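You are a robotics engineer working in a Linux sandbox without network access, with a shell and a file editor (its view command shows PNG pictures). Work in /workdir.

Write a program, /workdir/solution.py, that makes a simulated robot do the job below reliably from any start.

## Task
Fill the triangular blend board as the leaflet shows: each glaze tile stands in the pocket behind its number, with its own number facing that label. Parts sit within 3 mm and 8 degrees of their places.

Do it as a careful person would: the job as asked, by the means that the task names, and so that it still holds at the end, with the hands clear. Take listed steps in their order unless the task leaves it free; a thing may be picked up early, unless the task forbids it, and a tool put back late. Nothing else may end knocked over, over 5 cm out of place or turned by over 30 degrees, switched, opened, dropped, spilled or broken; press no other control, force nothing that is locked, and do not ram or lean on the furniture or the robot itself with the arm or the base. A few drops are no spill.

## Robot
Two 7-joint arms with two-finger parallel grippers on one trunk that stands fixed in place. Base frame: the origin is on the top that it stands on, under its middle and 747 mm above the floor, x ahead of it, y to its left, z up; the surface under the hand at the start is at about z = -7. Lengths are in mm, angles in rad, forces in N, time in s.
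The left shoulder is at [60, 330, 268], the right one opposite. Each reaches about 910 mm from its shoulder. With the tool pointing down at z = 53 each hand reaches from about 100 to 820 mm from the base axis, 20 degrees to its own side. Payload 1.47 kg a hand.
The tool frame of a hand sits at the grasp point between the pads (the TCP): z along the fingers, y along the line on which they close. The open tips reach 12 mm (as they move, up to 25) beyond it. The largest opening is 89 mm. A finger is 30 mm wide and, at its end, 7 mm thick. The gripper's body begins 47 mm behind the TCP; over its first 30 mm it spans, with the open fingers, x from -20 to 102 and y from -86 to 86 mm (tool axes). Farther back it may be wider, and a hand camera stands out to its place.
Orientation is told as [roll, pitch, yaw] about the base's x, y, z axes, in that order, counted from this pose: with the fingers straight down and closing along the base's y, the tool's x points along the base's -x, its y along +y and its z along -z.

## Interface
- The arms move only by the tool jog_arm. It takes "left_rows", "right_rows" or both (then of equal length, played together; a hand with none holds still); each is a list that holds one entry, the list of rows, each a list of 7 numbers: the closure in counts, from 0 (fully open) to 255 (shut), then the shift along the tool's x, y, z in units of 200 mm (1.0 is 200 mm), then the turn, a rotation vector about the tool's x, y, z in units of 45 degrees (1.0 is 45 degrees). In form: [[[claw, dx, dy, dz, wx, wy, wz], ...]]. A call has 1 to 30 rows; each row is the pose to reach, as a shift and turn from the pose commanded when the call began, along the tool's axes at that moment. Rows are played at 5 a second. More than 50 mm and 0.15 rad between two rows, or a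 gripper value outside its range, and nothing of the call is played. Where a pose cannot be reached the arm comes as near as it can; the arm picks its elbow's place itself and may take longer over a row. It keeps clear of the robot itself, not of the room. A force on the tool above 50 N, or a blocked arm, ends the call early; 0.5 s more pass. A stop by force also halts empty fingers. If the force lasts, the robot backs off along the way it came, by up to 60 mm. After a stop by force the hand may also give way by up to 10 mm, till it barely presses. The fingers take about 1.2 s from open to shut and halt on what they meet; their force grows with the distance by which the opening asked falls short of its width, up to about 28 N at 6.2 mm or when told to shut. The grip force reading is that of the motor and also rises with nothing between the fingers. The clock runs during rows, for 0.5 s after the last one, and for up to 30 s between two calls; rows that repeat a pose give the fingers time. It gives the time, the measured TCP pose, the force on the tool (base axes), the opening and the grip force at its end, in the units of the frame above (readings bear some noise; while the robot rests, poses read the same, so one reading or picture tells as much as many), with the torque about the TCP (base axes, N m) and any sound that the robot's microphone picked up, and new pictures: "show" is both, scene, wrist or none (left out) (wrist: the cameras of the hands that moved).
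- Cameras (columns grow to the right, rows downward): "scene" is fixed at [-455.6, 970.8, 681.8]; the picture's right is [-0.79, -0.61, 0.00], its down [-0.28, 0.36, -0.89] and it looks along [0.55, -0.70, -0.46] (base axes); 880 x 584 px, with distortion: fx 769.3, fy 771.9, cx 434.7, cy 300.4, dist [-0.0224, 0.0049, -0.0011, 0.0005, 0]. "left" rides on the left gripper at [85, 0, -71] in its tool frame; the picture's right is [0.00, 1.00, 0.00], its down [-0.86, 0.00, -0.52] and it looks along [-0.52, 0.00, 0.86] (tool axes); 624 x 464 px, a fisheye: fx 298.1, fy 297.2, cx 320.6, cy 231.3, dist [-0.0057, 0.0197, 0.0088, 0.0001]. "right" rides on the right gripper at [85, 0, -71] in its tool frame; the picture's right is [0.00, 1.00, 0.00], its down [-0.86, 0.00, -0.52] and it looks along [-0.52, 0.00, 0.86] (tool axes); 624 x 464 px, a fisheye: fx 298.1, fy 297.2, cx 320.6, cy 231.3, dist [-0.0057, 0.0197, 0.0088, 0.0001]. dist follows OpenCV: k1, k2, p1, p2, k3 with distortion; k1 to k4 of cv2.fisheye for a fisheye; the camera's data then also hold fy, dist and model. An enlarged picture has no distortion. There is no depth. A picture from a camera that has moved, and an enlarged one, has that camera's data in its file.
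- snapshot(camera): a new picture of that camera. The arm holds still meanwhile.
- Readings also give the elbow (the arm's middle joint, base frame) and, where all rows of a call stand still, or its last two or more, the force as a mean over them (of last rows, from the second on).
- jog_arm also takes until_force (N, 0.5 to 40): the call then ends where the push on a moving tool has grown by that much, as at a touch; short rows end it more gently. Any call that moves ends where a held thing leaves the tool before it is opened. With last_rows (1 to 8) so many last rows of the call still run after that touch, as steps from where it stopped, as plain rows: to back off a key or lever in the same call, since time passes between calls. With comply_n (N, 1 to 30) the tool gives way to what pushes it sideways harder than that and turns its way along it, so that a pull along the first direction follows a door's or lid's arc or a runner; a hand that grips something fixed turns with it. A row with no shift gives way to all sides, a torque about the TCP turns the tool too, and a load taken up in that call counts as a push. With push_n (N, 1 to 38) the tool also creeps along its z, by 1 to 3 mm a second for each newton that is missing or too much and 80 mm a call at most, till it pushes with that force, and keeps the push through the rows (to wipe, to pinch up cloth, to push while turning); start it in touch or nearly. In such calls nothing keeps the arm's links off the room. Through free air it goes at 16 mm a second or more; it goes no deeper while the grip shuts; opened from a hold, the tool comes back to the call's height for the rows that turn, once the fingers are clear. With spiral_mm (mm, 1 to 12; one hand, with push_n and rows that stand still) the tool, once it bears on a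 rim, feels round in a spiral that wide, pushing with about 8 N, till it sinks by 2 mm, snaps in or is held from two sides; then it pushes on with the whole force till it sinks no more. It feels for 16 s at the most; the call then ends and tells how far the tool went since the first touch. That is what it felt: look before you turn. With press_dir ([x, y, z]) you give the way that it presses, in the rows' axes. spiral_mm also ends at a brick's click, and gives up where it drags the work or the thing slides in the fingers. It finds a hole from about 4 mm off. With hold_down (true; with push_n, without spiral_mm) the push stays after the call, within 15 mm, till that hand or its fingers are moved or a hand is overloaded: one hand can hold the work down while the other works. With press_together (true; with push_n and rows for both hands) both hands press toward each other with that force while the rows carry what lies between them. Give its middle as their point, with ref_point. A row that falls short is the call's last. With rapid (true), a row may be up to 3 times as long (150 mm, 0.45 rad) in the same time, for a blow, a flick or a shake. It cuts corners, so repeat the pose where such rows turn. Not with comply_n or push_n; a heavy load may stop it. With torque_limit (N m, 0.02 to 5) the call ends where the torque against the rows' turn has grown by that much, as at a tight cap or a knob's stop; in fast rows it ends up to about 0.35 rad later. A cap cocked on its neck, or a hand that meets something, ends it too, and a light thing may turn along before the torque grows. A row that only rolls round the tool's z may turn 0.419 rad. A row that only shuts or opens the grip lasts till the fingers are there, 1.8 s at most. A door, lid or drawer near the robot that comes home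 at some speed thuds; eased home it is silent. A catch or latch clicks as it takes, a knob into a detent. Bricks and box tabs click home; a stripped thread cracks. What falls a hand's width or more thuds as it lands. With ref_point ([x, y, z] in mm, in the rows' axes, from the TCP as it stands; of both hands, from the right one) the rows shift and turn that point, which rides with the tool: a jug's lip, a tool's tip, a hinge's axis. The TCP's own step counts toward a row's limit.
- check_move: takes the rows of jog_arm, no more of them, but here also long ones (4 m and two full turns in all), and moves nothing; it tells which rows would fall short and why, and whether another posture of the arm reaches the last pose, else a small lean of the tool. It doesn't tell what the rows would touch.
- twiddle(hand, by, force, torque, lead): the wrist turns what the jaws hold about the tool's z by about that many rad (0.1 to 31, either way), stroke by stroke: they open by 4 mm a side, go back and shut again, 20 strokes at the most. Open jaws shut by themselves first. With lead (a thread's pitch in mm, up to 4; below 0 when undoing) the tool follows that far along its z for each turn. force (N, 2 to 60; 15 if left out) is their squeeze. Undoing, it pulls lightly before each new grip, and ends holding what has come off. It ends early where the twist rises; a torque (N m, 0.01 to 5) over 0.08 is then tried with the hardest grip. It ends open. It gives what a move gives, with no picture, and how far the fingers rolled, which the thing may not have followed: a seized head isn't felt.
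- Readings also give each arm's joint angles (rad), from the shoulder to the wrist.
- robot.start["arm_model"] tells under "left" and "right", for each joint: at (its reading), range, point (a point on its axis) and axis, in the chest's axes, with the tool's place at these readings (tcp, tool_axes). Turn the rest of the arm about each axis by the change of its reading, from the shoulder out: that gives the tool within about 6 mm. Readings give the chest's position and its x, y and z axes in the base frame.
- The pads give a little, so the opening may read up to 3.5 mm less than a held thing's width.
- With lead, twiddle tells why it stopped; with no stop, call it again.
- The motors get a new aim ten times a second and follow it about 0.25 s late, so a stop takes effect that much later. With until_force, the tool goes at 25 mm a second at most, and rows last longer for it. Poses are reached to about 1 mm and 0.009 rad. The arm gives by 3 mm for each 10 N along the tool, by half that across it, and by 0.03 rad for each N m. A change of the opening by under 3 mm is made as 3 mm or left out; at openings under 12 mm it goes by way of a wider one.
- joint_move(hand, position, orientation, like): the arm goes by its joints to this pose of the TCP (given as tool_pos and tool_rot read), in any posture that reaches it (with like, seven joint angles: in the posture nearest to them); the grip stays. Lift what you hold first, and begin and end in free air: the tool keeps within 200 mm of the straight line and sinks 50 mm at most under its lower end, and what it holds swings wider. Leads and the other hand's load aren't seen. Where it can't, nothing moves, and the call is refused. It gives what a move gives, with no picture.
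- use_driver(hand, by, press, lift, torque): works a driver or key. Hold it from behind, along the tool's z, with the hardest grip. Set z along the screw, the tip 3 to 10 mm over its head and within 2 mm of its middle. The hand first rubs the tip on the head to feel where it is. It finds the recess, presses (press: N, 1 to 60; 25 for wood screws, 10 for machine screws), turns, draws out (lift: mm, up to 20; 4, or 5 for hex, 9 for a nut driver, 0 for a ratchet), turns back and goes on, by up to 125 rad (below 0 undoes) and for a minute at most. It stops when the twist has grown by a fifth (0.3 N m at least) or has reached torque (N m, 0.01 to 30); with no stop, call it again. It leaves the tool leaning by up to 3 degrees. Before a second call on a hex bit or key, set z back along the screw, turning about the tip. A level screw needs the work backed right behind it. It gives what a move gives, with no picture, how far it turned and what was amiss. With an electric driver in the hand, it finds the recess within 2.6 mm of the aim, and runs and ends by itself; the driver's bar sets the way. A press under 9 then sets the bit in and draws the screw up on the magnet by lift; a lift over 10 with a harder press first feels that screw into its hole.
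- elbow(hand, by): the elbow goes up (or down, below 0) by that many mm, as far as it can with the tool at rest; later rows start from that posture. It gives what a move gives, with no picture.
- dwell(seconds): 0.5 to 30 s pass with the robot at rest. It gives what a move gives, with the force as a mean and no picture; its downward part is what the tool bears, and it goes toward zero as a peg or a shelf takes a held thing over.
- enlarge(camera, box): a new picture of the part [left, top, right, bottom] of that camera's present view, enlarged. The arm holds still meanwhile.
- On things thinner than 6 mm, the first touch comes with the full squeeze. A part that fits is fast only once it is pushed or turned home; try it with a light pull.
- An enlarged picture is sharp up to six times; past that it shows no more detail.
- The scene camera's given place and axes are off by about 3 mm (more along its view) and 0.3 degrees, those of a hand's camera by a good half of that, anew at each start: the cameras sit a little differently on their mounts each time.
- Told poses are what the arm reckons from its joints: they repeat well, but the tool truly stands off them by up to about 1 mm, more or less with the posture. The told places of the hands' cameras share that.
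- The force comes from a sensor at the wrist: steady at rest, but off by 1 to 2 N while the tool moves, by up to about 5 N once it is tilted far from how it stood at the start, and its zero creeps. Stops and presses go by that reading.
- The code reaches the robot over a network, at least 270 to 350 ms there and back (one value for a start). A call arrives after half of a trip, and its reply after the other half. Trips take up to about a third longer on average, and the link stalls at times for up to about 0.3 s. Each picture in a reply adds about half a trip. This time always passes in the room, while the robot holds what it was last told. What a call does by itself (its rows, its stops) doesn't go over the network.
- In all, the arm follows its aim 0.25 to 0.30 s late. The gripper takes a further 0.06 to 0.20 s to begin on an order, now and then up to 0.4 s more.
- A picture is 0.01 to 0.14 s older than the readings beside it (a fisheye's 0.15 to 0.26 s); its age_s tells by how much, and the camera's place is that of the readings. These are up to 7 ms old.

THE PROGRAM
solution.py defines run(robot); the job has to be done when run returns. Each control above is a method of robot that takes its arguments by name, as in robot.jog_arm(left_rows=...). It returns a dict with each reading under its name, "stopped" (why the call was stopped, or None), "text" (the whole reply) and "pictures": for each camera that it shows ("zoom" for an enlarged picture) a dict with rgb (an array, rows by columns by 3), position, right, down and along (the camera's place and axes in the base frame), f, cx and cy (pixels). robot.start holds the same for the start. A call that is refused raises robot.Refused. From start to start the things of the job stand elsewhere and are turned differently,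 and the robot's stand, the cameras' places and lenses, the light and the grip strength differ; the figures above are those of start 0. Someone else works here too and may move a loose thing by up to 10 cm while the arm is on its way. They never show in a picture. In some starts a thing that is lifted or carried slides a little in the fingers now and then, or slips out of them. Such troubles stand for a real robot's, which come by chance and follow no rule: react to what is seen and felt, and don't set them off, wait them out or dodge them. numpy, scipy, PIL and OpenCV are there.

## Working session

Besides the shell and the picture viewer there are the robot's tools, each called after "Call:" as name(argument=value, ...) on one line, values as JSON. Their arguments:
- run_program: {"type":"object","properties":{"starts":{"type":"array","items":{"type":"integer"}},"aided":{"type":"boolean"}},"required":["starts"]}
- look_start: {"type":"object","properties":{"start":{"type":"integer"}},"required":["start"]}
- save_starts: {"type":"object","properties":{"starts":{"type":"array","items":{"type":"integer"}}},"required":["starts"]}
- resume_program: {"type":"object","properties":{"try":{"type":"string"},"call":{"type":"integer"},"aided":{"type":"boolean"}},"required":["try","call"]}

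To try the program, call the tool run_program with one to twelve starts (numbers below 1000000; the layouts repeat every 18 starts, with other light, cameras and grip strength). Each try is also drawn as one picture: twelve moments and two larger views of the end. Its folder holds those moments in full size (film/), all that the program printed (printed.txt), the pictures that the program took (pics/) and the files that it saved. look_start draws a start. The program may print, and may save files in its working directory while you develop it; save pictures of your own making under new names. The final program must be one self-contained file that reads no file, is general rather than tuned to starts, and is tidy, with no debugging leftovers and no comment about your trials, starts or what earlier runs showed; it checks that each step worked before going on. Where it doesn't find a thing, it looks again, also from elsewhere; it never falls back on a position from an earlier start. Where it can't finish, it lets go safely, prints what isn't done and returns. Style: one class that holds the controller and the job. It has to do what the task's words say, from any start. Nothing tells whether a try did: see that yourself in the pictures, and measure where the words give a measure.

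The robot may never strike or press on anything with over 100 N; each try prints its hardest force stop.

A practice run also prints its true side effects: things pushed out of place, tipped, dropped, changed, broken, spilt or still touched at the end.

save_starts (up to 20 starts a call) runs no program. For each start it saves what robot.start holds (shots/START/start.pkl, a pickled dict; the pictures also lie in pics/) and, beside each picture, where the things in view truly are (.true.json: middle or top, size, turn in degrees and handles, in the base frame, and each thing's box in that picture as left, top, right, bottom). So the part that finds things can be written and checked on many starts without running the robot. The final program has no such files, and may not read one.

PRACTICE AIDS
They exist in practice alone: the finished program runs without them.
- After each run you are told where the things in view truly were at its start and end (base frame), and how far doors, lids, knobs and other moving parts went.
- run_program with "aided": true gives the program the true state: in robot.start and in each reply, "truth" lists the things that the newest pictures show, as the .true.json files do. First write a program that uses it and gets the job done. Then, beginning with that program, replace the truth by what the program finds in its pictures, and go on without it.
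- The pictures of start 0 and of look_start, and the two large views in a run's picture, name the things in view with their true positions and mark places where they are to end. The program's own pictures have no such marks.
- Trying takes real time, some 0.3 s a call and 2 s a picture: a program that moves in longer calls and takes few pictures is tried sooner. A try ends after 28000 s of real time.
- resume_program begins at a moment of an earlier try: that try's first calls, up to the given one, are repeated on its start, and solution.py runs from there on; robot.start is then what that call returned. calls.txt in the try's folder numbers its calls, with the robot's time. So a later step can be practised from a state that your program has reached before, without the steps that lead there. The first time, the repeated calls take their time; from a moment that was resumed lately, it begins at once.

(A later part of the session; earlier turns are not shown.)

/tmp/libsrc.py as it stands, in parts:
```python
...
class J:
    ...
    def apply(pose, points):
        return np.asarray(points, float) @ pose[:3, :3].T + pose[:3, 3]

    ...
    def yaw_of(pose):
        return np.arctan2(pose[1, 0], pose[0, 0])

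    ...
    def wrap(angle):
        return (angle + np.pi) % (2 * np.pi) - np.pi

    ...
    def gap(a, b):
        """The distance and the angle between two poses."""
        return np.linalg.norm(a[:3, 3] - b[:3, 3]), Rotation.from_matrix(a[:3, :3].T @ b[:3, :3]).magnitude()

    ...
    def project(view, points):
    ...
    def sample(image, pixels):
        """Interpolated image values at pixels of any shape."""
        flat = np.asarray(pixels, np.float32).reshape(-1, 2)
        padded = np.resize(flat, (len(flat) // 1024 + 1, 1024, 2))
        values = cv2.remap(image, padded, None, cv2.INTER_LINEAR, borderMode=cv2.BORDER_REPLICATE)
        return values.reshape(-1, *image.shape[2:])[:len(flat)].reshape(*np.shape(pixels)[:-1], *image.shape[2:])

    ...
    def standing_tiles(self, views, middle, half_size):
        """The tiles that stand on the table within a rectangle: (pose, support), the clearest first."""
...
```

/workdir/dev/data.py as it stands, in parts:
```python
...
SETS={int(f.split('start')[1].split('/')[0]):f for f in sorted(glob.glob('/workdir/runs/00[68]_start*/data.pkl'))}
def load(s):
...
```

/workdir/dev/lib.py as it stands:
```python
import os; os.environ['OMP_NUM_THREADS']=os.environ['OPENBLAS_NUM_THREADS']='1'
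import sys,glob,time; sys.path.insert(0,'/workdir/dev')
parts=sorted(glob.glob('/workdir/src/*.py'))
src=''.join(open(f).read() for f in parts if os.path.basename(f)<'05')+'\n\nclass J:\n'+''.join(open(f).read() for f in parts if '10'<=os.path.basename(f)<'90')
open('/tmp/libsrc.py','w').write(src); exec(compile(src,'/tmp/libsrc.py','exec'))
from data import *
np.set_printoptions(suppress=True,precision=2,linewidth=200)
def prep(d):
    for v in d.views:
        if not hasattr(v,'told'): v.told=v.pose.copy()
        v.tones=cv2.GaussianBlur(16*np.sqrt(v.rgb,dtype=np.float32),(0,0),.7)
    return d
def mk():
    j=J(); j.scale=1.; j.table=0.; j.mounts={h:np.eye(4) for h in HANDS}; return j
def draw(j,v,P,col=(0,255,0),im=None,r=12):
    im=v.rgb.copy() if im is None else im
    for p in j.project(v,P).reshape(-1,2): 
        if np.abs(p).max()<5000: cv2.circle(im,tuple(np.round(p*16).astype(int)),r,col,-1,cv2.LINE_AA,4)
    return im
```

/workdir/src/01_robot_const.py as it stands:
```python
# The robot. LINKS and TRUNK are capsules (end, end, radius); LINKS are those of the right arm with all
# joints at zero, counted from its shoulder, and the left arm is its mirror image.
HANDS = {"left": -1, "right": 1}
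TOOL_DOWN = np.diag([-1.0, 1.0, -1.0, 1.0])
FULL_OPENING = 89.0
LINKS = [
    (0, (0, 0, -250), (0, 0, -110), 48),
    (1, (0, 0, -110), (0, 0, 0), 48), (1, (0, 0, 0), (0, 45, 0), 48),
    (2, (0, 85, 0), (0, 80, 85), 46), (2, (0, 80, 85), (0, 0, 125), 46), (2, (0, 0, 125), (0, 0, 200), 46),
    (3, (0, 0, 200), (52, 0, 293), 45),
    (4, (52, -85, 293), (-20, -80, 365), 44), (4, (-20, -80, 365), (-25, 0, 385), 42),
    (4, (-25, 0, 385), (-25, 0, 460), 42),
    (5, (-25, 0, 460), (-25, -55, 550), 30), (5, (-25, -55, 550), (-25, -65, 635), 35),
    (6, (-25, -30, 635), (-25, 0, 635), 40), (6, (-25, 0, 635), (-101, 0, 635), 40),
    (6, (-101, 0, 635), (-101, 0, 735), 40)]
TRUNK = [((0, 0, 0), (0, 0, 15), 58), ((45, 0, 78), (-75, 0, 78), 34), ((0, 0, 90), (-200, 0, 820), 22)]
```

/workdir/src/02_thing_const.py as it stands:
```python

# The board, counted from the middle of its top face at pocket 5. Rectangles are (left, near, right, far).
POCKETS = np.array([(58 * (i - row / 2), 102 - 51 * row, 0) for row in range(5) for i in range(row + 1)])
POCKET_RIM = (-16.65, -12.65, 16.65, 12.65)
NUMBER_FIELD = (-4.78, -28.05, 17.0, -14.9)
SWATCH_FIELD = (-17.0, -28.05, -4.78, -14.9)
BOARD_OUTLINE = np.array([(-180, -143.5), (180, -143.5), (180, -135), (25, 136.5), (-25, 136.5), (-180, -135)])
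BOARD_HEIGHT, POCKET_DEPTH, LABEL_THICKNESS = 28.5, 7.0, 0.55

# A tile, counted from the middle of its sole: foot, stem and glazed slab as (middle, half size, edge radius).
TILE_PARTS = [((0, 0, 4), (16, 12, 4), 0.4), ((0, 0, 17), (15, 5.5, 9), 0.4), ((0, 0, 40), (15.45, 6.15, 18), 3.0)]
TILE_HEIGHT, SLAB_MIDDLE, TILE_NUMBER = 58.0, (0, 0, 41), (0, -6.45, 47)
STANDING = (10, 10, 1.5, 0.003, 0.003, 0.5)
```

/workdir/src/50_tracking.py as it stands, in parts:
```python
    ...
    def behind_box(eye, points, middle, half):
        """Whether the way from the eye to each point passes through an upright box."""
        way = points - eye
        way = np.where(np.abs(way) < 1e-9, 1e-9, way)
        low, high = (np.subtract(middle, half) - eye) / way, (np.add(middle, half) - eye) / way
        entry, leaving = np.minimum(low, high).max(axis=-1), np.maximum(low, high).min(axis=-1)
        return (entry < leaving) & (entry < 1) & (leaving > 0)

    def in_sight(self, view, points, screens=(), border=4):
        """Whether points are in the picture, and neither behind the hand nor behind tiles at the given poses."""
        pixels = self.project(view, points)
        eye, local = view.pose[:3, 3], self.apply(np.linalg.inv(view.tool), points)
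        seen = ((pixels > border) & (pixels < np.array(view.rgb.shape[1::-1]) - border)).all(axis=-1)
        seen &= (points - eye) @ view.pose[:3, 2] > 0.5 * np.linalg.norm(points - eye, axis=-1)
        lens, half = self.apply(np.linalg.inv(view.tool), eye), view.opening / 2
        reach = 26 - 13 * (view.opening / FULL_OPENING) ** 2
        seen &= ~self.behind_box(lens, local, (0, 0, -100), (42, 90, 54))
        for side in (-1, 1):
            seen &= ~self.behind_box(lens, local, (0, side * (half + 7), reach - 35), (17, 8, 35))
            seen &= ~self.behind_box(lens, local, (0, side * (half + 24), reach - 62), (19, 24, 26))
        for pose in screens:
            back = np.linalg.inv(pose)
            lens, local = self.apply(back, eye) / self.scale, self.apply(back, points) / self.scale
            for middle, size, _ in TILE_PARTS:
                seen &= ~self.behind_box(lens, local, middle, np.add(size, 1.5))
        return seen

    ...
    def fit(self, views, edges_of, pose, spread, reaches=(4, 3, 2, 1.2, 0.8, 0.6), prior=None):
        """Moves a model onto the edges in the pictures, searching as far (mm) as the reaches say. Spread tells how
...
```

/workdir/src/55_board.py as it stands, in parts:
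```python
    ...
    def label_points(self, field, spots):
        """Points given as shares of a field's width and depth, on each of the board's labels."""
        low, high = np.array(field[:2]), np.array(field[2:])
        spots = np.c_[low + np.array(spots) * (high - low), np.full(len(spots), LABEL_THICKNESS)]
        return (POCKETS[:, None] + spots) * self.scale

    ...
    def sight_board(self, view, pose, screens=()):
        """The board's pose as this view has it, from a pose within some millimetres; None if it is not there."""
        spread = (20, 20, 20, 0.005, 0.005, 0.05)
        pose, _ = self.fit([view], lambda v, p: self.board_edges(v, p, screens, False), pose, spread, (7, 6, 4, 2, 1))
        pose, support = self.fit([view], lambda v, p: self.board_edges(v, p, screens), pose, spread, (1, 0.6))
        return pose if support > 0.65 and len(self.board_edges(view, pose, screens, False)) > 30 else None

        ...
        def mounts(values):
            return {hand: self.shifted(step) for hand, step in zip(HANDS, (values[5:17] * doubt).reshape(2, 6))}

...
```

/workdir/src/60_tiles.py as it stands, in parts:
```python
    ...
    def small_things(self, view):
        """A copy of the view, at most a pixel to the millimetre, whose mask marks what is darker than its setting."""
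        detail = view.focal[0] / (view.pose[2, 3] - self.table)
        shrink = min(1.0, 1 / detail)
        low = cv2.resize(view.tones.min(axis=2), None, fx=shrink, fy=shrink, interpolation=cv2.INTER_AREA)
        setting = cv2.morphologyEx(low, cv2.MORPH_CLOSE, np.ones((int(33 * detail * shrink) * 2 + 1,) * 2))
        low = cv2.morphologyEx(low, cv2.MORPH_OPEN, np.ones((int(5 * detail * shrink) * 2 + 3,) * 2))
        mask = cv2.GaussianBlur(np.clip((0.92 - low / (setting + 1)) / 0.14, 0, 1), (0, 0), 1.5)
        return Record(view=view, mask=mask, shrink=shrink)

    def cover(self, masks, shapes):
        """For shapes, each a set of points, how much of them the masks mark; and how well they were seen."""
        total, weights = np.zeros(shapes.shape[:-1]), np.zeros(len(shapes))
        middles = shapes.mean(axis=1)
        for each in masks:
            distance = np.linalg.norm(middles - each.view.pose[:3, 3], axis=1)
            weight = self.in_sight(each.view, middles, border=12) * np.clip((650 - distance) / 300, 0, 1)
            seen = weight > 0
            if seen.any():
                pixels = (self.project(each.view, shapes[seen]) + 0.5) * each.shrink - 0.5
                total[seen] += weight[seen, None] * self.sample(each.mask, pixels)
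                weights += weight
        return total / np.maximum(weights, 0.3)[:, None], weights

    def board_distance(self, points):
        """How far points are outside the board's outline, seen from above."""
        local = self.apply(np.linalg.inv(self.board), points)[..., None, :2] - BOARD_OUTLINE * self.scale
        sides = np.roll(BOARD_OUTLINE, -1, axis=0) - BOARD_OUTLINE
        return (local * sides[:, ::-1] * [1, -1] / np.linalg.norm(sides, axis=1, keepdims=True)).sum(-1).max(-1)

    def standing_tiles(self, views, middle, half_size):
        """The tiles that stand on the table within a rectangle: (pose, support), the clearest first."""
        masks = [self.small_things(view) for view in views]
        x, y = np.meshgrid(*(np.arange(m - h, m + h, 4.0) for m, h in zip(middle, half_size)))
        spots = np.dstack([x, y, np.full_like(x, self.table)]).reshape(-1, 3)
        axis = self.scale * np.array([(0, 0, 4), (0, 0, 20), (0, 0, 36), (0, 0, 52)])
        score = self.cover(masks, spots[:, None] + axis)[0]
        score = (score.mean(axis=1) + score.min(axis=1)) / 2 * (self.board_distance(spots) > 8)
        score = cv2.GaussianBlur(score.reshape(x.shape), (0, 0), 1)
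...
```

```bash
cd /workdir && cat > dev/sub.py <<'E'
def sub(f,a,b):
    f='/workdir/'+f; s=open(f).read(); assert s.count(a)==1,(f,a,s.count(a)); open(f,'w').write(s.replace(a,b))
E
python3 - <<'E'
import sys; sys.path.insert(0,'/workdir/dev')
from sub import sub
sub('src/50_tracking.py','''        for pose in screens:
''','''        for middle, size in ROBOT_FEET:
            seen &= ~self.behind_box(eye, points, middle, size)
        for pose in screens:
''')
sub('src/50_tracking.py','''"""Whether points are in the picture, and neither behind the hand nor behind tiles at the given poses."""''','''"""Whether points are in the picture, and neither behind the robot nor behind tiles at the given poses."""''')
open('/workdir/src/01_robot_const.py','a').write('''ROBOT_FEET = [((60, 330, 140), (43, 43, 150)), ((60, -330, 140), (43, 43, 150)), ((-5, 0, 70), (65, 30, 40))]
''')
E
cat >> src/02_thing_const.py <<'E'
LEAFLET_LEAN = 0.47
E
cat >> src/55_board.py <<'E'
    def find_leaflet(self, views):
        """Sweeps a leaning sheet backward from the board's tip until the views agree on what is printed on it."""
        prints = [cv2.GaussianBlur(view.tones[..., 1], (0, 0), 2) - cv2.GaussianBlur(view.tones[..., 1], (0, 0), 8)
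                  for view in views]
        across, up = np.meshgrid(np.arange(-420, 421, 6.0), np.arange(20, 170, 6.0))
        sheet = np.dstack([across, 0 * up, up])
        tip = self.board @ self.pose(0, BOARD_OUTLINE[:, 1].max() * self.scale, -BOARD_HEIGHT * self.scale)
        middle = self.apply(tip @ self.pose(y=40, roll=-LEAFLET_LEAN), sheet)
        shown = [(view, np.clip(marks, -10, 10), self.in_sight(view, middle, border=25))
                 for view, marks in zip(views, prints)]
        shown = [each for each in shown if each[2].mean() > 0.1]
        trials = []
        for back, yaw in itertools.product(range(0, 130, 5), np.arange(-0.14, 0.15, 0.035)):
            pose = tip @ self.pose(y=back, yaw=yaw, roll=-LEAFLET_LEAN)
            points = self.apply(pose, sheet)
            marks = np.array([self.sample(image, self.project(view, points)) * seen for view, image, seen in shown])
            trials.append((pose, (marks.sum(axis=0) ** 2 - (marks ** 2).sum(axis=0)).mean(axis=0)))
        pose, agreement = max(trials, key=lambda trial: trial[1].mean())
        self.dbg = agreement, [round(float(t[1].mean()), 1) for t in sorted(trials, key=lambda t: -t[1].mean())[::40]]
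        if len(shown) < 2 or agreement.mean() < 5:
            return Record(pose=tip @ self.pose(y=15, roll=-LEAFLET_LEAN), left=-420, right=420)
        printed = across[0, ndimage.uniform_filter1d(agreement, 5) > 0.25 * agreement.mean()]
        return Record(pose=pose, left=printed.min() - 35, right=printed.max() + 35)

E
cat > src/58_reading.py <<'E'
    # ---------------------------------------------------------------- numbers and colours

    def patch(self, view, pose, half_width, half_height):
        """What the view shows of a rectangle in a pose's x-y plane, as seen from straight above."""
        x, y = np.meshgrid(np.arange(-half_width, half_width, 0.25), np.arange(half_height, -half_height, -0.25))
        points = self.apply(pose, self.scale * np.dstack([x, y, 0 * x]))
        return self.sample(view.rgb, self.project(view, points)).astype(np.float32)

    def learn_labels(self, sightings):
        """Takes each number's shape and colour from the board's label, in the view that shows it best."""
        fields = self.label_points(NUMBER_FIELD, [(0.5, 0.5), (-0.28, 0.5), (-0.6, 0), (1, 1), (-0.6, 1), (1, 0)])
        for number, points in enumerate(fields, start=1):
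            view, pose = max(sightings, key=lambda each: self.in_sight(each[0], self.apply(each[1], points)).all()
                             * np.ptp(self.project(each[0], self.apply(each[1], points)), axis=0).prod())
            digits = self.patch(view, pose @ self.pose(*points[0]), 9.5, 5.9)
            white = np.percentile(digits, 80, axis=(0, 1))
            digits = np.pad(np.minimum(digits / white, 1).mean(axis=2), 12, constant_values=1)
            self.figures[number] = [cv2.getRectSubPix(cv2.resize(digits, None, fx=size, fy=size), (64, 46),
                                                      (np.array(digits.shape[::-1]) * size - 1) / 2)
                                    for size in (0.88, 0.94, 1.0, 1.06)]
            self.glazes[number] = np.median(self.patch(view, pose @ self.pose(*points[1]), 4, 4), axis=(0, 1)) / white

    def read_face(self, view, pose):
        """Reads the tile's face that is turned to the camera. Gives the pose that has this face as its front, and
        the number on it: 0 if the face is bare, None if it cannot be told."""
        eye = self.apply(np.linalg.inv(pose), view.pose[:3, 3]) - self.scale * np.array(TILE_NUMBER)
        pose = pose @ self.pose(yaw=np.pi) if eye[1] > 0 else pose
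        label = pose @ self.pose(*self.scale * np.array(TILE_NUMBER), roll=np.pi / 2)
        corners = self.apply(label, [(-8, -6, 0), (8, -6, 0), (8, 6, 0), (-8, 6, 0)])
        if abs(eye[1]) < 0.2 * np.linalg.norm(eye) or not self.in_sight(view, corners).all():
            return pose, None
        face = self.patch(view, label, 9.5, 9.5).mean(axis=2)
        scores = sorted((max(cv2.matchTemplate(face, figure, cv2.TM_CCOEFF_NORMED).max() for figure in figures), number)
                        for number, figures in self.figures.items())
        self.dbg = scores[-1][0], scores[-2][0], face.std() / face.mean()
        if scores[-1][0] > 0.75 and scores[-1][0] - scores[-2][0] > 0.04:
            return pose, scores[-1][1]
        return pose, 0 if scores[-1][0] < 0.55 and face.std() < 0.15 * face.mean() else None

    def colours_of(self, views, pose):
        """The colours of a tile's glaze and of its foot, with the table taken as white."""
        slab = [(x, 0, z) for x in (-11, -4, 4, 11) for z in (29, 36, 43, 50)]
        foot = [(x, y, 5) for x in (-13, 0, 13) for y in (-10, 10)]
        x, y = np.meshgrid(np.arange(-150, 151, 10.0), np.arange(-150, 151, 10.0))
        around = np.dstack([x + pose[0, 3], y + pose[1, 3], np.full_like(x, self.table)]).reshape(-1, 3)
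        glaze, clay = [], []
        for view in views:
            points = self.apply(pose, self.scale * np.array(slab + foot))
            if self.in_sight(view, points[:len(slab)]).all() and self.gap(view.pose, pose)[0] < 600:
                table = self.sample(view.rgb, self.project(view, around[self.in_sight(view, around)]))
                table = np.median(table[table.min(axis=1) >= np.median(table.min(axis=1))], axis=0)
                colours = self.sample(view.rgb, self.project(view, points)) / (table + 1)
                eye = self.apply(np.linalg.inv(pose), view.pose[:3, 3]) / self.scale
                glaze += sorted(colours[:len(slab)], key=np.min)[:len(slab) // 2]
                clay += list(colours[len(slab):][~self.behind_box(eye, np.array(foot), (0, 0, 34), (16, 7, 25))])
        return [np.median(each, axis=0) if each else np.ones(3) for each in (glaze, clay)]

    @staticmethod
    def colour_gap(a, b):
        """How unlike two colours are; hue counts most, since gloss and shade change the rest."""
        (a, b) = np.log(np.array([a, b]) + 0.1) @ np.array([(1, -1, 0), (0.5, 0.5, -1), (0.33, 0.33, 0.33)]).T
        strength = np.clip(a[:2] @ b[:2] / (b[:2] @ b[:2] + 1e-6), 0.7, 1.3)
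        return np.linalg.norm(np.r_[(a[:2] - strength * b[:2]) / 0.06, (a[2] - b[2]) / 0.17])

E
cat > dev/t_read.py <<'E'
from lib import *
rng=np.random.default_rng(0)
for s in (map(int,sys.argv[1:]) if sys.argv[1:] else SETS):
    d=prep(load(s)); j=mk(); j.board,j.scale,j.mounts,j.table=pickle.load(open(f'/tmp/cal{s}.pkl','rb')); j.figures={}; j.glazes={}
    for v in d.views: v.pose=v.told@j.mounts[v.hand]
    S=[(v,j.sight_board(v,j.board)) for v in d.views if v.kind!='tile']; j.learn_labels([x for x in S if x[1] is not None])
    V=[v for v in d.views if v.kind=='survey']
    t0=time.time(); L=j.find_leaflet(V); l=d.T['leaflet']; Lt=j.pose(*l['centre'][:2],l['foot_top_z'][0],np.radians(l['yaw']))@j.pose(y=-l['size'][1]/2)
    print('==',s,'leaflet t%.1f'%(time.time()-t0),j.apply(np.linalg.inv(Lt)@L.pose,[(L.left,0,0),(L.right,0,0)])[:,:2].ravel().round(),l['size'][0]/2,j.dbg[1])
    F=j.standing_tiles(V,(300,0),(330,720)); C=[j.colours_of(V,p) for p,_ in F]
    ids=[min(range(1,16),key=lambda n:np.linalg.norm(p[:2,3]-d.T[n]['centre'][:2])) for p,_ in F]; ids=[n if np.linalg.norm(p[:2,3]-d.T[n]['centre'][:2])<15 else 0 for n,(p,_) in zip(ids,F)]
    cost=np.array([[j.colour_gap(c[0],j.glazes[n])+12*(1-su) for n in range(1,16)] for c,(p,su) in zip(C,F)]); a,b=linear_sum_assignment(cost)
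    print(' wrong by colour',[(ids[i],k+1) for i,k in zip(a,b) if ids[i]!=k+1],'clay',np.median([c[1] for c,n in zip(C,ids) if n],0),'claygap true max %.1f'%max(j.colour_gap(c[1],(.62,.52,.4)) for c,n in zip(C,ids) if n),'false',np.sort([j.colour_gap(c[1],(.62,.52,.4)) for c,n in zip(C,ids) if not n])[:5].round(1))
    out=[];errs=[]
    for v in d.views:
        if v.kind!='tile': continue
        t=d.T[v.n]; F=j.standing_tiles([v],np.array(t['centre'][:2])+rng.normal(0,4,2),(40,40))
        if not F: out.append(f'{v.n}:NONE'); continue
        p,su=min(F,key=lambda f:np.linalg.norm(f[0][:2,3]-t['centre'][:2])); p,su=j.fit([v],j.tile_edges,p,STANDING,(1.5,1,.6)); j.dbg=(0,0,0); p,n=j.read_face(v,p)
        dy=np.degrees(j.wrap(j.yaw_of(p)-np.radians(t['yaw']))); back=abs(dy)>90
        errs.append([np.linalg.norm(p[:2,3]-t['centre'][:2]),abs((dy+90)%180-90),1-su,p[2,3]-j.table])
        if n!=(0 if back else v.n) or su<.8 or (n and (j.dbg[0]<.88 or j.dbg[0]-j.dbg[1]<.08)) or (n==0 and j.dbg[0]>.45): out.append(f'{v.n}:{n}{"b" if back else ""} su{su:.2f} {np.round(j.dbg,2)}')
    print(' ',np.max(errs,0),'dz',np.mean(errs,0)[3].round(1),out)
E
cd dev && python3 t_read.py
```

```text
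== 0 leaflet t0.4 [-243.   -0.  259.    6.] 202.0 [90.5, 46.7, 34.2, 15.4, 7.1, 1.0]
 wrong by colour [(7, np.int64(11)), (12, np.int64(13)), (11, np.int64(12)), (0, np.int64(7))] clay [0.71 0.64 0.48] claygap true max 1.8 false [1.5 1.8 2.  2.3 2.4]
  [2.27 0.74 0.19 1.4 ] dz 0.2 ['14:NONE', '11:11 su0.98 [0.8  0.74 0.48]', '15:None su0.89 [0 0 0]', '4:None su0.95 [0 0 0]', '2:NONE', '1:NONE', '12:NONE']
== 13 leaflet t0.4 [-271.    9.  267.   -8.] 227.0 [175.8, 101.4, 58.4, 28.6, 17.2, 13.8]
 wrong by colour [] clay [0.71 0.63 0.53] claygap true max 2.4 false [1.4 2.5 2.5 2.7 3.9]
  [ 5.85 32.5   0.58  1.14] dz -1.0 ['7:NONE', '1:None su0.91 [0 0 0]', '8:8 su0.78 [0.98 0.87 0.44]', '13:NONE', '11:0b su0.56 [0.36 0.3  0.04]', '2:0b su0.56 [0.26 0.22 0.07]', '15:None su0.42 [0.42 0.42 0.35]', '14:None su0.94 [0 0 0]']
== 9 leaflet t0.4 [-272.    0.  272.    8.] 216.5 [106.2, 62.1, 44.3, 24.6, 14.6, 7.4]
 wrong by colour [(0, np.int64(5))] clay [0.59 0.55 0.48] claygap true max 4.1 false [1.3 2.  2.1 2.3 2.4]
  [2.3  0.66 0.08 1.95] dz 0.3 ['15:None su0.95 [0.85 0.82 0.34]', '14:None su0.96 [0 0 0]', '7:None su0.92 [0 0 0]', '5:None su0.96 [0 0 0]']
== 1 leaflet t0.3 [-215.   -9.  257.    8.] 196.5 [82.6, 46.4, 29.1, 9.0, 3.3, 1.8]
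 wrong by colour [] clay [0.59 0.52 0.42] claygap true max 1.1 false [1.1 1.5 1.7 2.3 2.4]
  [36.91 49.24  0.61  1.7 ] dz 0.4 ['14:NONE', '2:None su0.96 [0 0 0]', '11:None su0.92 [0.76 0.73 0.47]', '6:6 su1.00 [0.95 0.87 0.44]', '15:None su0.97 [0.82 0.81 0.34]', '1:None su0.96 [0 0 0]', '9:Noneb su0.39 [0 0 0]', '13:Noneb su0.39 [0 0 0]']
== 10 leaflet t0.4 [-252.    6.  267.   -1.] 210.5 [104.3, 49.6, 37.5, 26.0, 4.4, 1.0]
 wrong by colour [] clay [0.74 0.66 0.57] claygap true max 2.1 false [1.  1.6 2.  2.2 2.8]
  [4.02 9.49 0.37 1.12] dz -0.5 ['11:11 su0.80 [0.8  0.73 0.41]', '6:NONE', '4:None su0.92 [0 0 0]', '7:0b su0.98 [0.53 0.51 0.03]', '3:None su0.63 [0.74 0.64 0.45]']
== 12 leaflet t0.4 [-246.    0.  238.    7.] 207.5 [86.0, 41.1, 30.9, 17.2, 6.5, 4.6]
 wrong by colour [] clay [0.66 0.58 0.47] claygap true max 1.5 false [1.2 2.2 2.2 2.4 2.9]
  [29.93 49.33  0.55  1.26] dz 0.0 ['10:None su0.45 [0 0 0]', '11:None su1.00 [0.78 0.75 0.46]', '14:None su1.00 [0 0 0]', '15:None su0.53 [0.29 0.28 0.32]', '1:Noneb su0.90 [0 0 0]', '7:NONE']
== 16 leaflet t0.4 [-262.    4.  270.   -0.] 219.0 [90.2, 47.3, 33.0, 16.5, 11.0, 8.8]
 wrong by colour [(12, np.int64(11)), (7, np.int64(12)), (11, np.int64(7))] clay [0.73 0.64 0.55] claygap true max 1.9 false [1.3 2.1 2.1 2.4 3.2]
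  [25.38 81.05  0.61  1.75] dz 0.1 ['15:None su0.97 [0.85 0.84 0.31]', '11:11 su0.94 [0.87 0.71 0.34]', '3:Noneb su0.39 [0 0 0]', '13:NONE']
== 3 leaflet t0.3 [-260.    2.  248.    5.] 207.5 [92.8, 49.7, 31.4, 10.8, 4.7, 2.4]
 wrong by colour [] clay [0.65 0.61 0.49] claygap true max 1.8 false [1.1 1.6 2.2 2.4 2.5]
  [1.6  1.2  0.15 1.15] dz -0.4 ['11:NONE', '15:None su0.85 [0 0 0]', '7:None su0.94 [0 0 0]', '1:None su0.91 [0 0 0]', '5:NONE', '12:NONE']
== 5 leaflet t0.3 [-238.   -4.  348.    2.] 198.0 [83.9, 45.3, 29.4, 15.2, 5.7, 3.0]
 wrong by colour [] clay [0.64 0.59 0.5 ] claygap true max 1.4 false [0.7 1.5 1.8 2.  2.1]
  [29.76 15.52  0.44  1.31] dz 0.1 ['2:None su0.58 [0.42 0.39 0.48]', '11:None su0.73 [0 0 0]', '15:None su0.95 [0 0 0]', '7:None su0.96 [0 0 0]', '9:None su0.56 [0 0 0]']
== 6 leaflet t0.3 [-272.    8.  217.   -7.] 220.0 [90.0, 46.8, 30.4, 13.5, 7.4, 4.5]
 wrong by colour [] clay [0.56 0.5  0.37] claygap true max 1.3 false [1.2 1.7 2.9 3.7 5.1]
  [49.03 84.82  0.83  2.11] dz 0.5 ['3:None su0.94 [0 0 0]', '1:None su0.95 [0 0 0]', '7:Noneb su0.17 [0 0 0]', '13:NONE', '11:11 su0.90 [0.78 0.72 0.46]', '4:None su0.97 [0 0 0]', '15:None su0.97 [0.81 0.8  0.34]', '6:None su0.96 [0 0 0]']
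== 8 leaflet t0.3 [-225.    1.  265.   -1.] 206.5 [54.2, 25.7, 19.1, 11.5, 7.8, 3.2]
 wrong by colour [] clay [0.55 0.49 0.42] claygap true max 1.0 false [0.6 0.9 1.6 1.7 1.8]
  [1.13 0.82 0.11 2.1 ] dz 0.3 ['10:None su0.95 [0 0 0]', '11:11 su0.97 [0.8  0.75 0.42]', '6:None su0.92 [0 0 0]', '1:Noneb su0.93 [0 0 0]']
```

```bash
cd /workdir && python3 - <<'E'
import sys; sys.path.insert(0,'/workdir/dev')
from sub import sub
s=open('src/60_tiles.py').read()
s=s[:s.index('    def standing_tiles')]+'''    def leaflet_distance(self, points):
        local = self.apply(np.linalg.inv(self.leaflet.pose), points)
        beyond = np.maximum(self.leaflet.left - local[..., 0], local[..., 0] - self.leaflet.right)
        return np.maximum(np.maximum(beyond, -local[..., 1]), points[..., 2] - 320)

    def standing_tiles(self, views, middle, half_size):
        """The tiles that stand on the table within a rectangle: (pose, support), the clearest first."""
        masks = [self.small_things(view) for view in views]
        x, y = np.meshgrid(*(np.arange(m - h, m + h, 4.0) for m, h in zip(middle, half_size)))
        spots = np.dstack([x, y, np.full_like(x, self.table)]).reshape(-1, 3)
        spots = spots[(self.board_distance(spots) > 8) & (self.leaflet_distance(spots) > 0)]
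        axis = self.scale * np.array([(0, 0, 4), (0, 0, 20), (0, 0, 36), (0, 0, 52)])
        spots = spots[self.cover(masks, spots[:, None] + axis).min(axis=1) > 0.45]
        body = self.scale * np.array([(x, y, z) for x in (-14, 0, 14)
                                      for y, z in ((-10, 4), (10, 4), (0, 18), (-4, 31), (4, 31), (-4, 55), (4, 55))])
        yaws = np.arange(12) * np.pi / 12
        filled = np.array([self.cover(masks, spots[:, None] + self.apply(self.pose(yaw=yaw), body)).mean(axis=1)
                           for yaw in yaws])
        found, tries = [], np.zeros(len(spots))
        while filled.size and filled.max() > 0.7 and len(found) < 120:
            turn, best = np.unravel_index(filled.argmax(), filled.shape)
            near = [view for view in views if self.in_sight(view, spots[best] + axis).all()]
            near = sorted(near, key=lambda view: np.linalg.norm(view.pose[:3, 3] - spots[best]))[:4]
            found.append(self.fit(near, self.tile_edges, self.pose(*spots[best], yaws[turn]), STANDING, (4, 3, 2, 1)))
            distance = np.linalg.norm(spots - spots[best], axis=1)
            tries[distance < 24] += 4 if found[-1][1] > 0.8 else 2 if found[-1][1] < 0.3 else 1
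            filled[np.ix_(np.abs(np.cos(yaws - yaws[turn])) > 0.9, distance < 6)] = 0
            filled[:, tries >= 4] = 0
        tiles = []
        for pose, support in sorted(found, key=lambda each: -each[1]):
            if support > 0.35 and all(self.gap(pose, other)[0] > 24 for other, _ in tiles):
                tiles.append((pose, support))
        return tiles

'''
s=s.replace('''"""For shapes, each a set of points, how much of them the masks mark; and how well they were seen."""''','''"""For shapes, each a set of points, how strongly the masks mark each point."""''').replace("return total / np.maximum(weights, 0.3)[:, None], weights","return total / np.maximum(weights, 0.3)[:, None]")
s=s.replace('''        setting = cv2.morphologyEx(low, cv2.MORPH_CLOSE, np.ones((int(33 * detail * shrink) * 2 + 1,) * 2))
''','''        setting = ndimage.grey_closing(low, int(36 * detail * shrink) * 2 + 1)
''').replace('''        low = cv2.morphologyEx(low, cv2.MORPH_OPEN, np.ones((int(5 * detail * shrink) * 2 + 3,) * 2))
''','''        low = ndimage.grey_opening(low, int(5 * detail * shrink) * 2 + 3)
''')
open('src/60_tiles.py','w').write(s)
s=open('src/58_reading.py').read()
a=s.index('    def colours_of'); b=s.index('    @staticmethod\n    def colour_gap')
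s=s[:a]+'''    def glaze_of(self, views, pose):
        """The colour of a tile's glaze, with the table taken as white."""
        slab = self.apply(pose, self.scale * np.array([(x, 0, z) for x in (-11, -4, 4, 11) for z in (29, 36, 43, 50)]))
        x, y = np.meshgrid(np.arange(-150, 151, 10.0), np.arange(-150, 151, 10.0))
        around = np.dstack([x + pose[0, 3], y + pose[1, 3], np.full_like(x, self.table)]).reshape(-1, 3)
        colours = []
        for view in views:
            if self.in_sight(view, slab).all() and self.gap(view.pose, pose)[0] < 600:
                table = self.sample(view.rgb, self.project(view, around[self.in_sight(view, around)]))
                table = np.median(table[table.min(axis=1) >= np.median(table.min(axis=1))], axis=0)
                colours += sorted(self.sample(view.rgb, self.project(view, slab)) / (table + 1), key=np.min)[:8]
        return np.median(colours, axis=0) if colours else np.ones(3)

'''+s[b:]
open('src/58_reading.py','w').write(s)
s=open('dev/t_read.py').read()
s=s.replace("L=j.find_leaflet(V);","L=j.leaflet=j.find_leaflet(V);").replace("C=[j.colours_of(V,p) for p,_ in F]","C=[j.glaze_of(V,p) for p,_ in F]; t1=time.time()-t0").replace("j.colour_gap(c[0],j.glazes[n])+12*(1-su)","j.colour_gap(c,j.glazes[n])+25*max(0,.8-su)")
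a=s.index(",'clay'"); b=s.index('\n',a); s=s[:a]+",'t%.1f'%t1,'low',np.sort([su for (p,su),n in zip(F,ids) if n])[:3],len(set(ids)-{0}),'false',[(int(p[0,3]),int(p[1,3]),round(float(su),2)) for (p,su),n in zip(F,ids) if not n][:4])"+s[b:]
s=s.replace("print('==',s,'leaflet t%.1f'%(time.time()-t0),j.apply(np.linalg.inv(Lt)@L.pose,[(L.left,0,0),(L.right,0,0)])[:,:2].ravel().round(),l['size'][0]/2,j.dbg[1])","print('==',s)")
s=s.replace("if n!=(0 if back else v.n) or su<.8 or","if (n!=(0 if back else v.n) and (n is not None or j.dbg[0])) or su<.8 or")
open('dev/t_read.py','w').write(s)
E
cd dev && python3 t_read.py
```

```text
== 0
 wrong by colour [(7, np.int64(11)), (8, np.int64(13)), (11, np.int64(12)), (4, np.int64(7)), (0, np.int64(8)), (0, np.int64(4))] t4.8 low [0.84 0.87 0.89] 15 false [(521, 675, 0.64), (-10, -37, 0.64), (567, 670, 0.62), (32, -34, 0.56)]
  [2.27 0.74 0.2  1.4 ] dz 0.1 ['14:NONE', '11:11 su0.98 [0.8  0.74 0.48]', '2:NONE', '3:3 su0.80 [0.98 0.86 0.44]', '1:NONE', '12:NONE']
== 13
 wrong by colour [] t5.3 low [0.76 0.76 0.77] 15 false [(-10, -38, 0.69), (31, -34, 0.54), (5, 295, 0.43), (-2, -323, 0.41)]
  [ 6.46 47.33  0.6   1.36] dz -0.2 ['3:0b su0.52 [0.29 0.24 0.09]', '8:8 su0.78 [0.98 0.87 0.44]', '13:None su0.40 [0.28 0.27 0.25]', '12:None su0.52 [0.36 0.31 0.41]', '11:0b su0.55 [0.24 0.19 0.04]', '2:NONE', '4:None su0.49 [0 0 0]', '15:NONE', '6:0b su0.51 [0.2  0.17 0.07]']
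== 9
 wrong by colour [] t4.9 low [0.75 0.85 0.91] 15 false [(-6, -36, 0.54), (532, -560, 0.45), (633, -541, 0.45), (129, 280, 0.41)]
  [2.27 0.66 0.1  1.95] dz 0.3 ['15:None su0.95 [0.85 0.82 0.34]']
== 1
 wrong by colour [] t4.8 low [0.83 0.85 0.85] 15 false [(-16, -32, 0.69), (28, -32, 0.54), (5, -344, 0.47), (-7, -311, 0.43)]
  [ 6.12 17.39  0.6   1.7 ] dz 0.4 ['14:NONE', '11:None su0.92 [0.76 0.73 0.47]', '6:6 su1.00 [0.95 0.87 0.44]', '15:None su0.97 [0.82 0.81 0.34]', '13:None su0.40 [0.38 0.35 0.29]']
== 10
 wrong by colour [] t4.5 low [0.84 0.85 0.89] 15 false [(-11, -36, 0.7), (517, 676, 0.55), (547, 671, 0.49), (17, -37, 0.44)]
  [15.13 45.01  0.56  1.12] dz -0.1 ['11:NONE', '6:NONE', '7:0b su0.98 [0.52 0.51 0.03]', '3:None su0.48 [0.4  0.34 0.51]', '5:0b su0.44 [0.35 0.33 0.11]', '9:None su0.44 [0 0 0]']
== 12
 wrong by colour [] t4.3 low [0.81 0.83 0.85] 15 false [(19, -38, 0.59), (549, 691, 0.58), (602, 692, 0.55), (522, 695, 0.52)]
  [61.67 25.61  0.5   0.94] dz -0.3 ['11:None su0.56 [0.47 0.39 0.51]', '15:None su0.65 [0 0 0]', '3:None su0.50 [0.23 0.21 0.48]', '7:NONE']
== 16
 wrong by colour [(12, np.int64(11)), (15, np.int64(14)), (7, np.int64(8)), (10, np.int64(15)), (11, np.int64(7)), (13, np.int64(12)), (9, np.int64(10)), (14, np.int64(13)), (0, np.int64(9))] t3.8 low [0.49 0.5  0.83] 15 false [(-6, -34, 0.67), (31, -34, 0.57), (-12, 32, 0.5), (290, -712, 0.46)]
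  [11.84 83.99  0.56  1.75] dz 0.1 ['10:NONE', '15:None su0.95 [0.85 0.84 0.31]', '11:11 su0.94 [0.87 0.71 0.34]', '6:Noneb su0.51 [0.24 0.19 0.29]', '3:None su0.44 [0.25 0.25 0.39]', '5:NONE', '1:NONE', '12:0b su0.45 [0.24 0.24 0.04]', '13:NONE']
== 3
 wrong by colour [(8, np.int64(12)), (0, np.int64(7)), (0, np.int64(8))] t5.0 low [0.39 0.51 0.77] 15 false [(17, -38, 0.7), (-12, -36, 0.61), (496, 712, 0.55), (621, 715, 0.55)]
  [37.23 42.38  0.64  1.15] dz -0.2 ['14:None su0.44 [0 0 0]', '6:None su0.53 [0.39 0.35 0.51]', '5:NONE', '12:Noneb su0.36 [0 0 0]']
== 5
 wrong by colour [] t4.5 low [0.62 0.85 0.88] 15 false [(506, 716, 0.55), (547, 717, 0.53), (-15, -32, 0.52), (559, -567, 0.44)]
  [ 5.57 23.49  0.55  1.51] dz 0.1 ['2:None su0.56 [0.42 0.39 0.48]', '11:None su0.73 [0 0 0]', '6:None su0.49 [0.32 0.26 0.4 ]', '4:None su0.46 [0.34 0.33 0.33]', '3:Noneb su0.45 [0.19 0.18 0.18]', '8:NONE', '12:Noneb su0.45 [0 0 0]']
== 6
 wrong by colour [] t3.9 low [0.84 0.85 0.87] 15 false [(46, -31, 0.51), (-1, -326, 0.44), (9, 287, 0.4), (128, -280, 0.36)]
  [1.27 2.26 0.1  2.11] dz 0.6 ['8:NONE', '7:NONE', '11:11 su0.90 [0.78 0.72 0.46]', '15:None su0.97 [0.81 0.8  0.34]']
== 8
 wrong by colour [] t4.7 low [0.78 0.9  0.91] 15 false [(-9, -35, 0.64), (-1, -339, 0.56), (9, -365, 0.55), (480, -457, 0.44)]
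  [ 6.31 33.11  0.47  2.1 ] dz 0.3 ['2:2 su0.56 [0.83 0.65 0.42]', '11:11 su0.97 [0.8  0.75 0.42]', '8:None su0.68 [0.22 0.22 0.42]', '9:None su0.53 [0.27 0.24 0.5 ]']
```

```bash
cd /workdir/dev && cat > t_mask.py <<'E'
from lib import *
ims=[]
for s,ns in ((0,(14,2,1)),(13,(3,2,15)),(16,(10,5,1)),(5,(8,6,4))):
    d=prep(load(s)); j=mk(); j.board,j.scale,j.mounts,j.table=pickle.load(open(f'/tmp/cal{s}.pkl','rb'))
    for v in d.views:
        v.pose=v.told@j.mounts[v.hand]
        if v.kind=='tile' and v.n in ns:
            m=j.small_things(v); ims+=[cv2.resize(v.rgb,(260,260),interpolation=cv2.INTER_AREA),cv2.resize(m.mask*255,(260,260))]; print(m.mask.shape,end=' ')
sheet(ims,6,'m1.png')
E
python3 t_mask.py
```

```text
(75, 75) (79, 79) (91, 91) (101, 101) (95, 95) (75, 75) (92, 92) (106, 106) (96, 96) (95, 95) (104, 104) (96, 96) 
```

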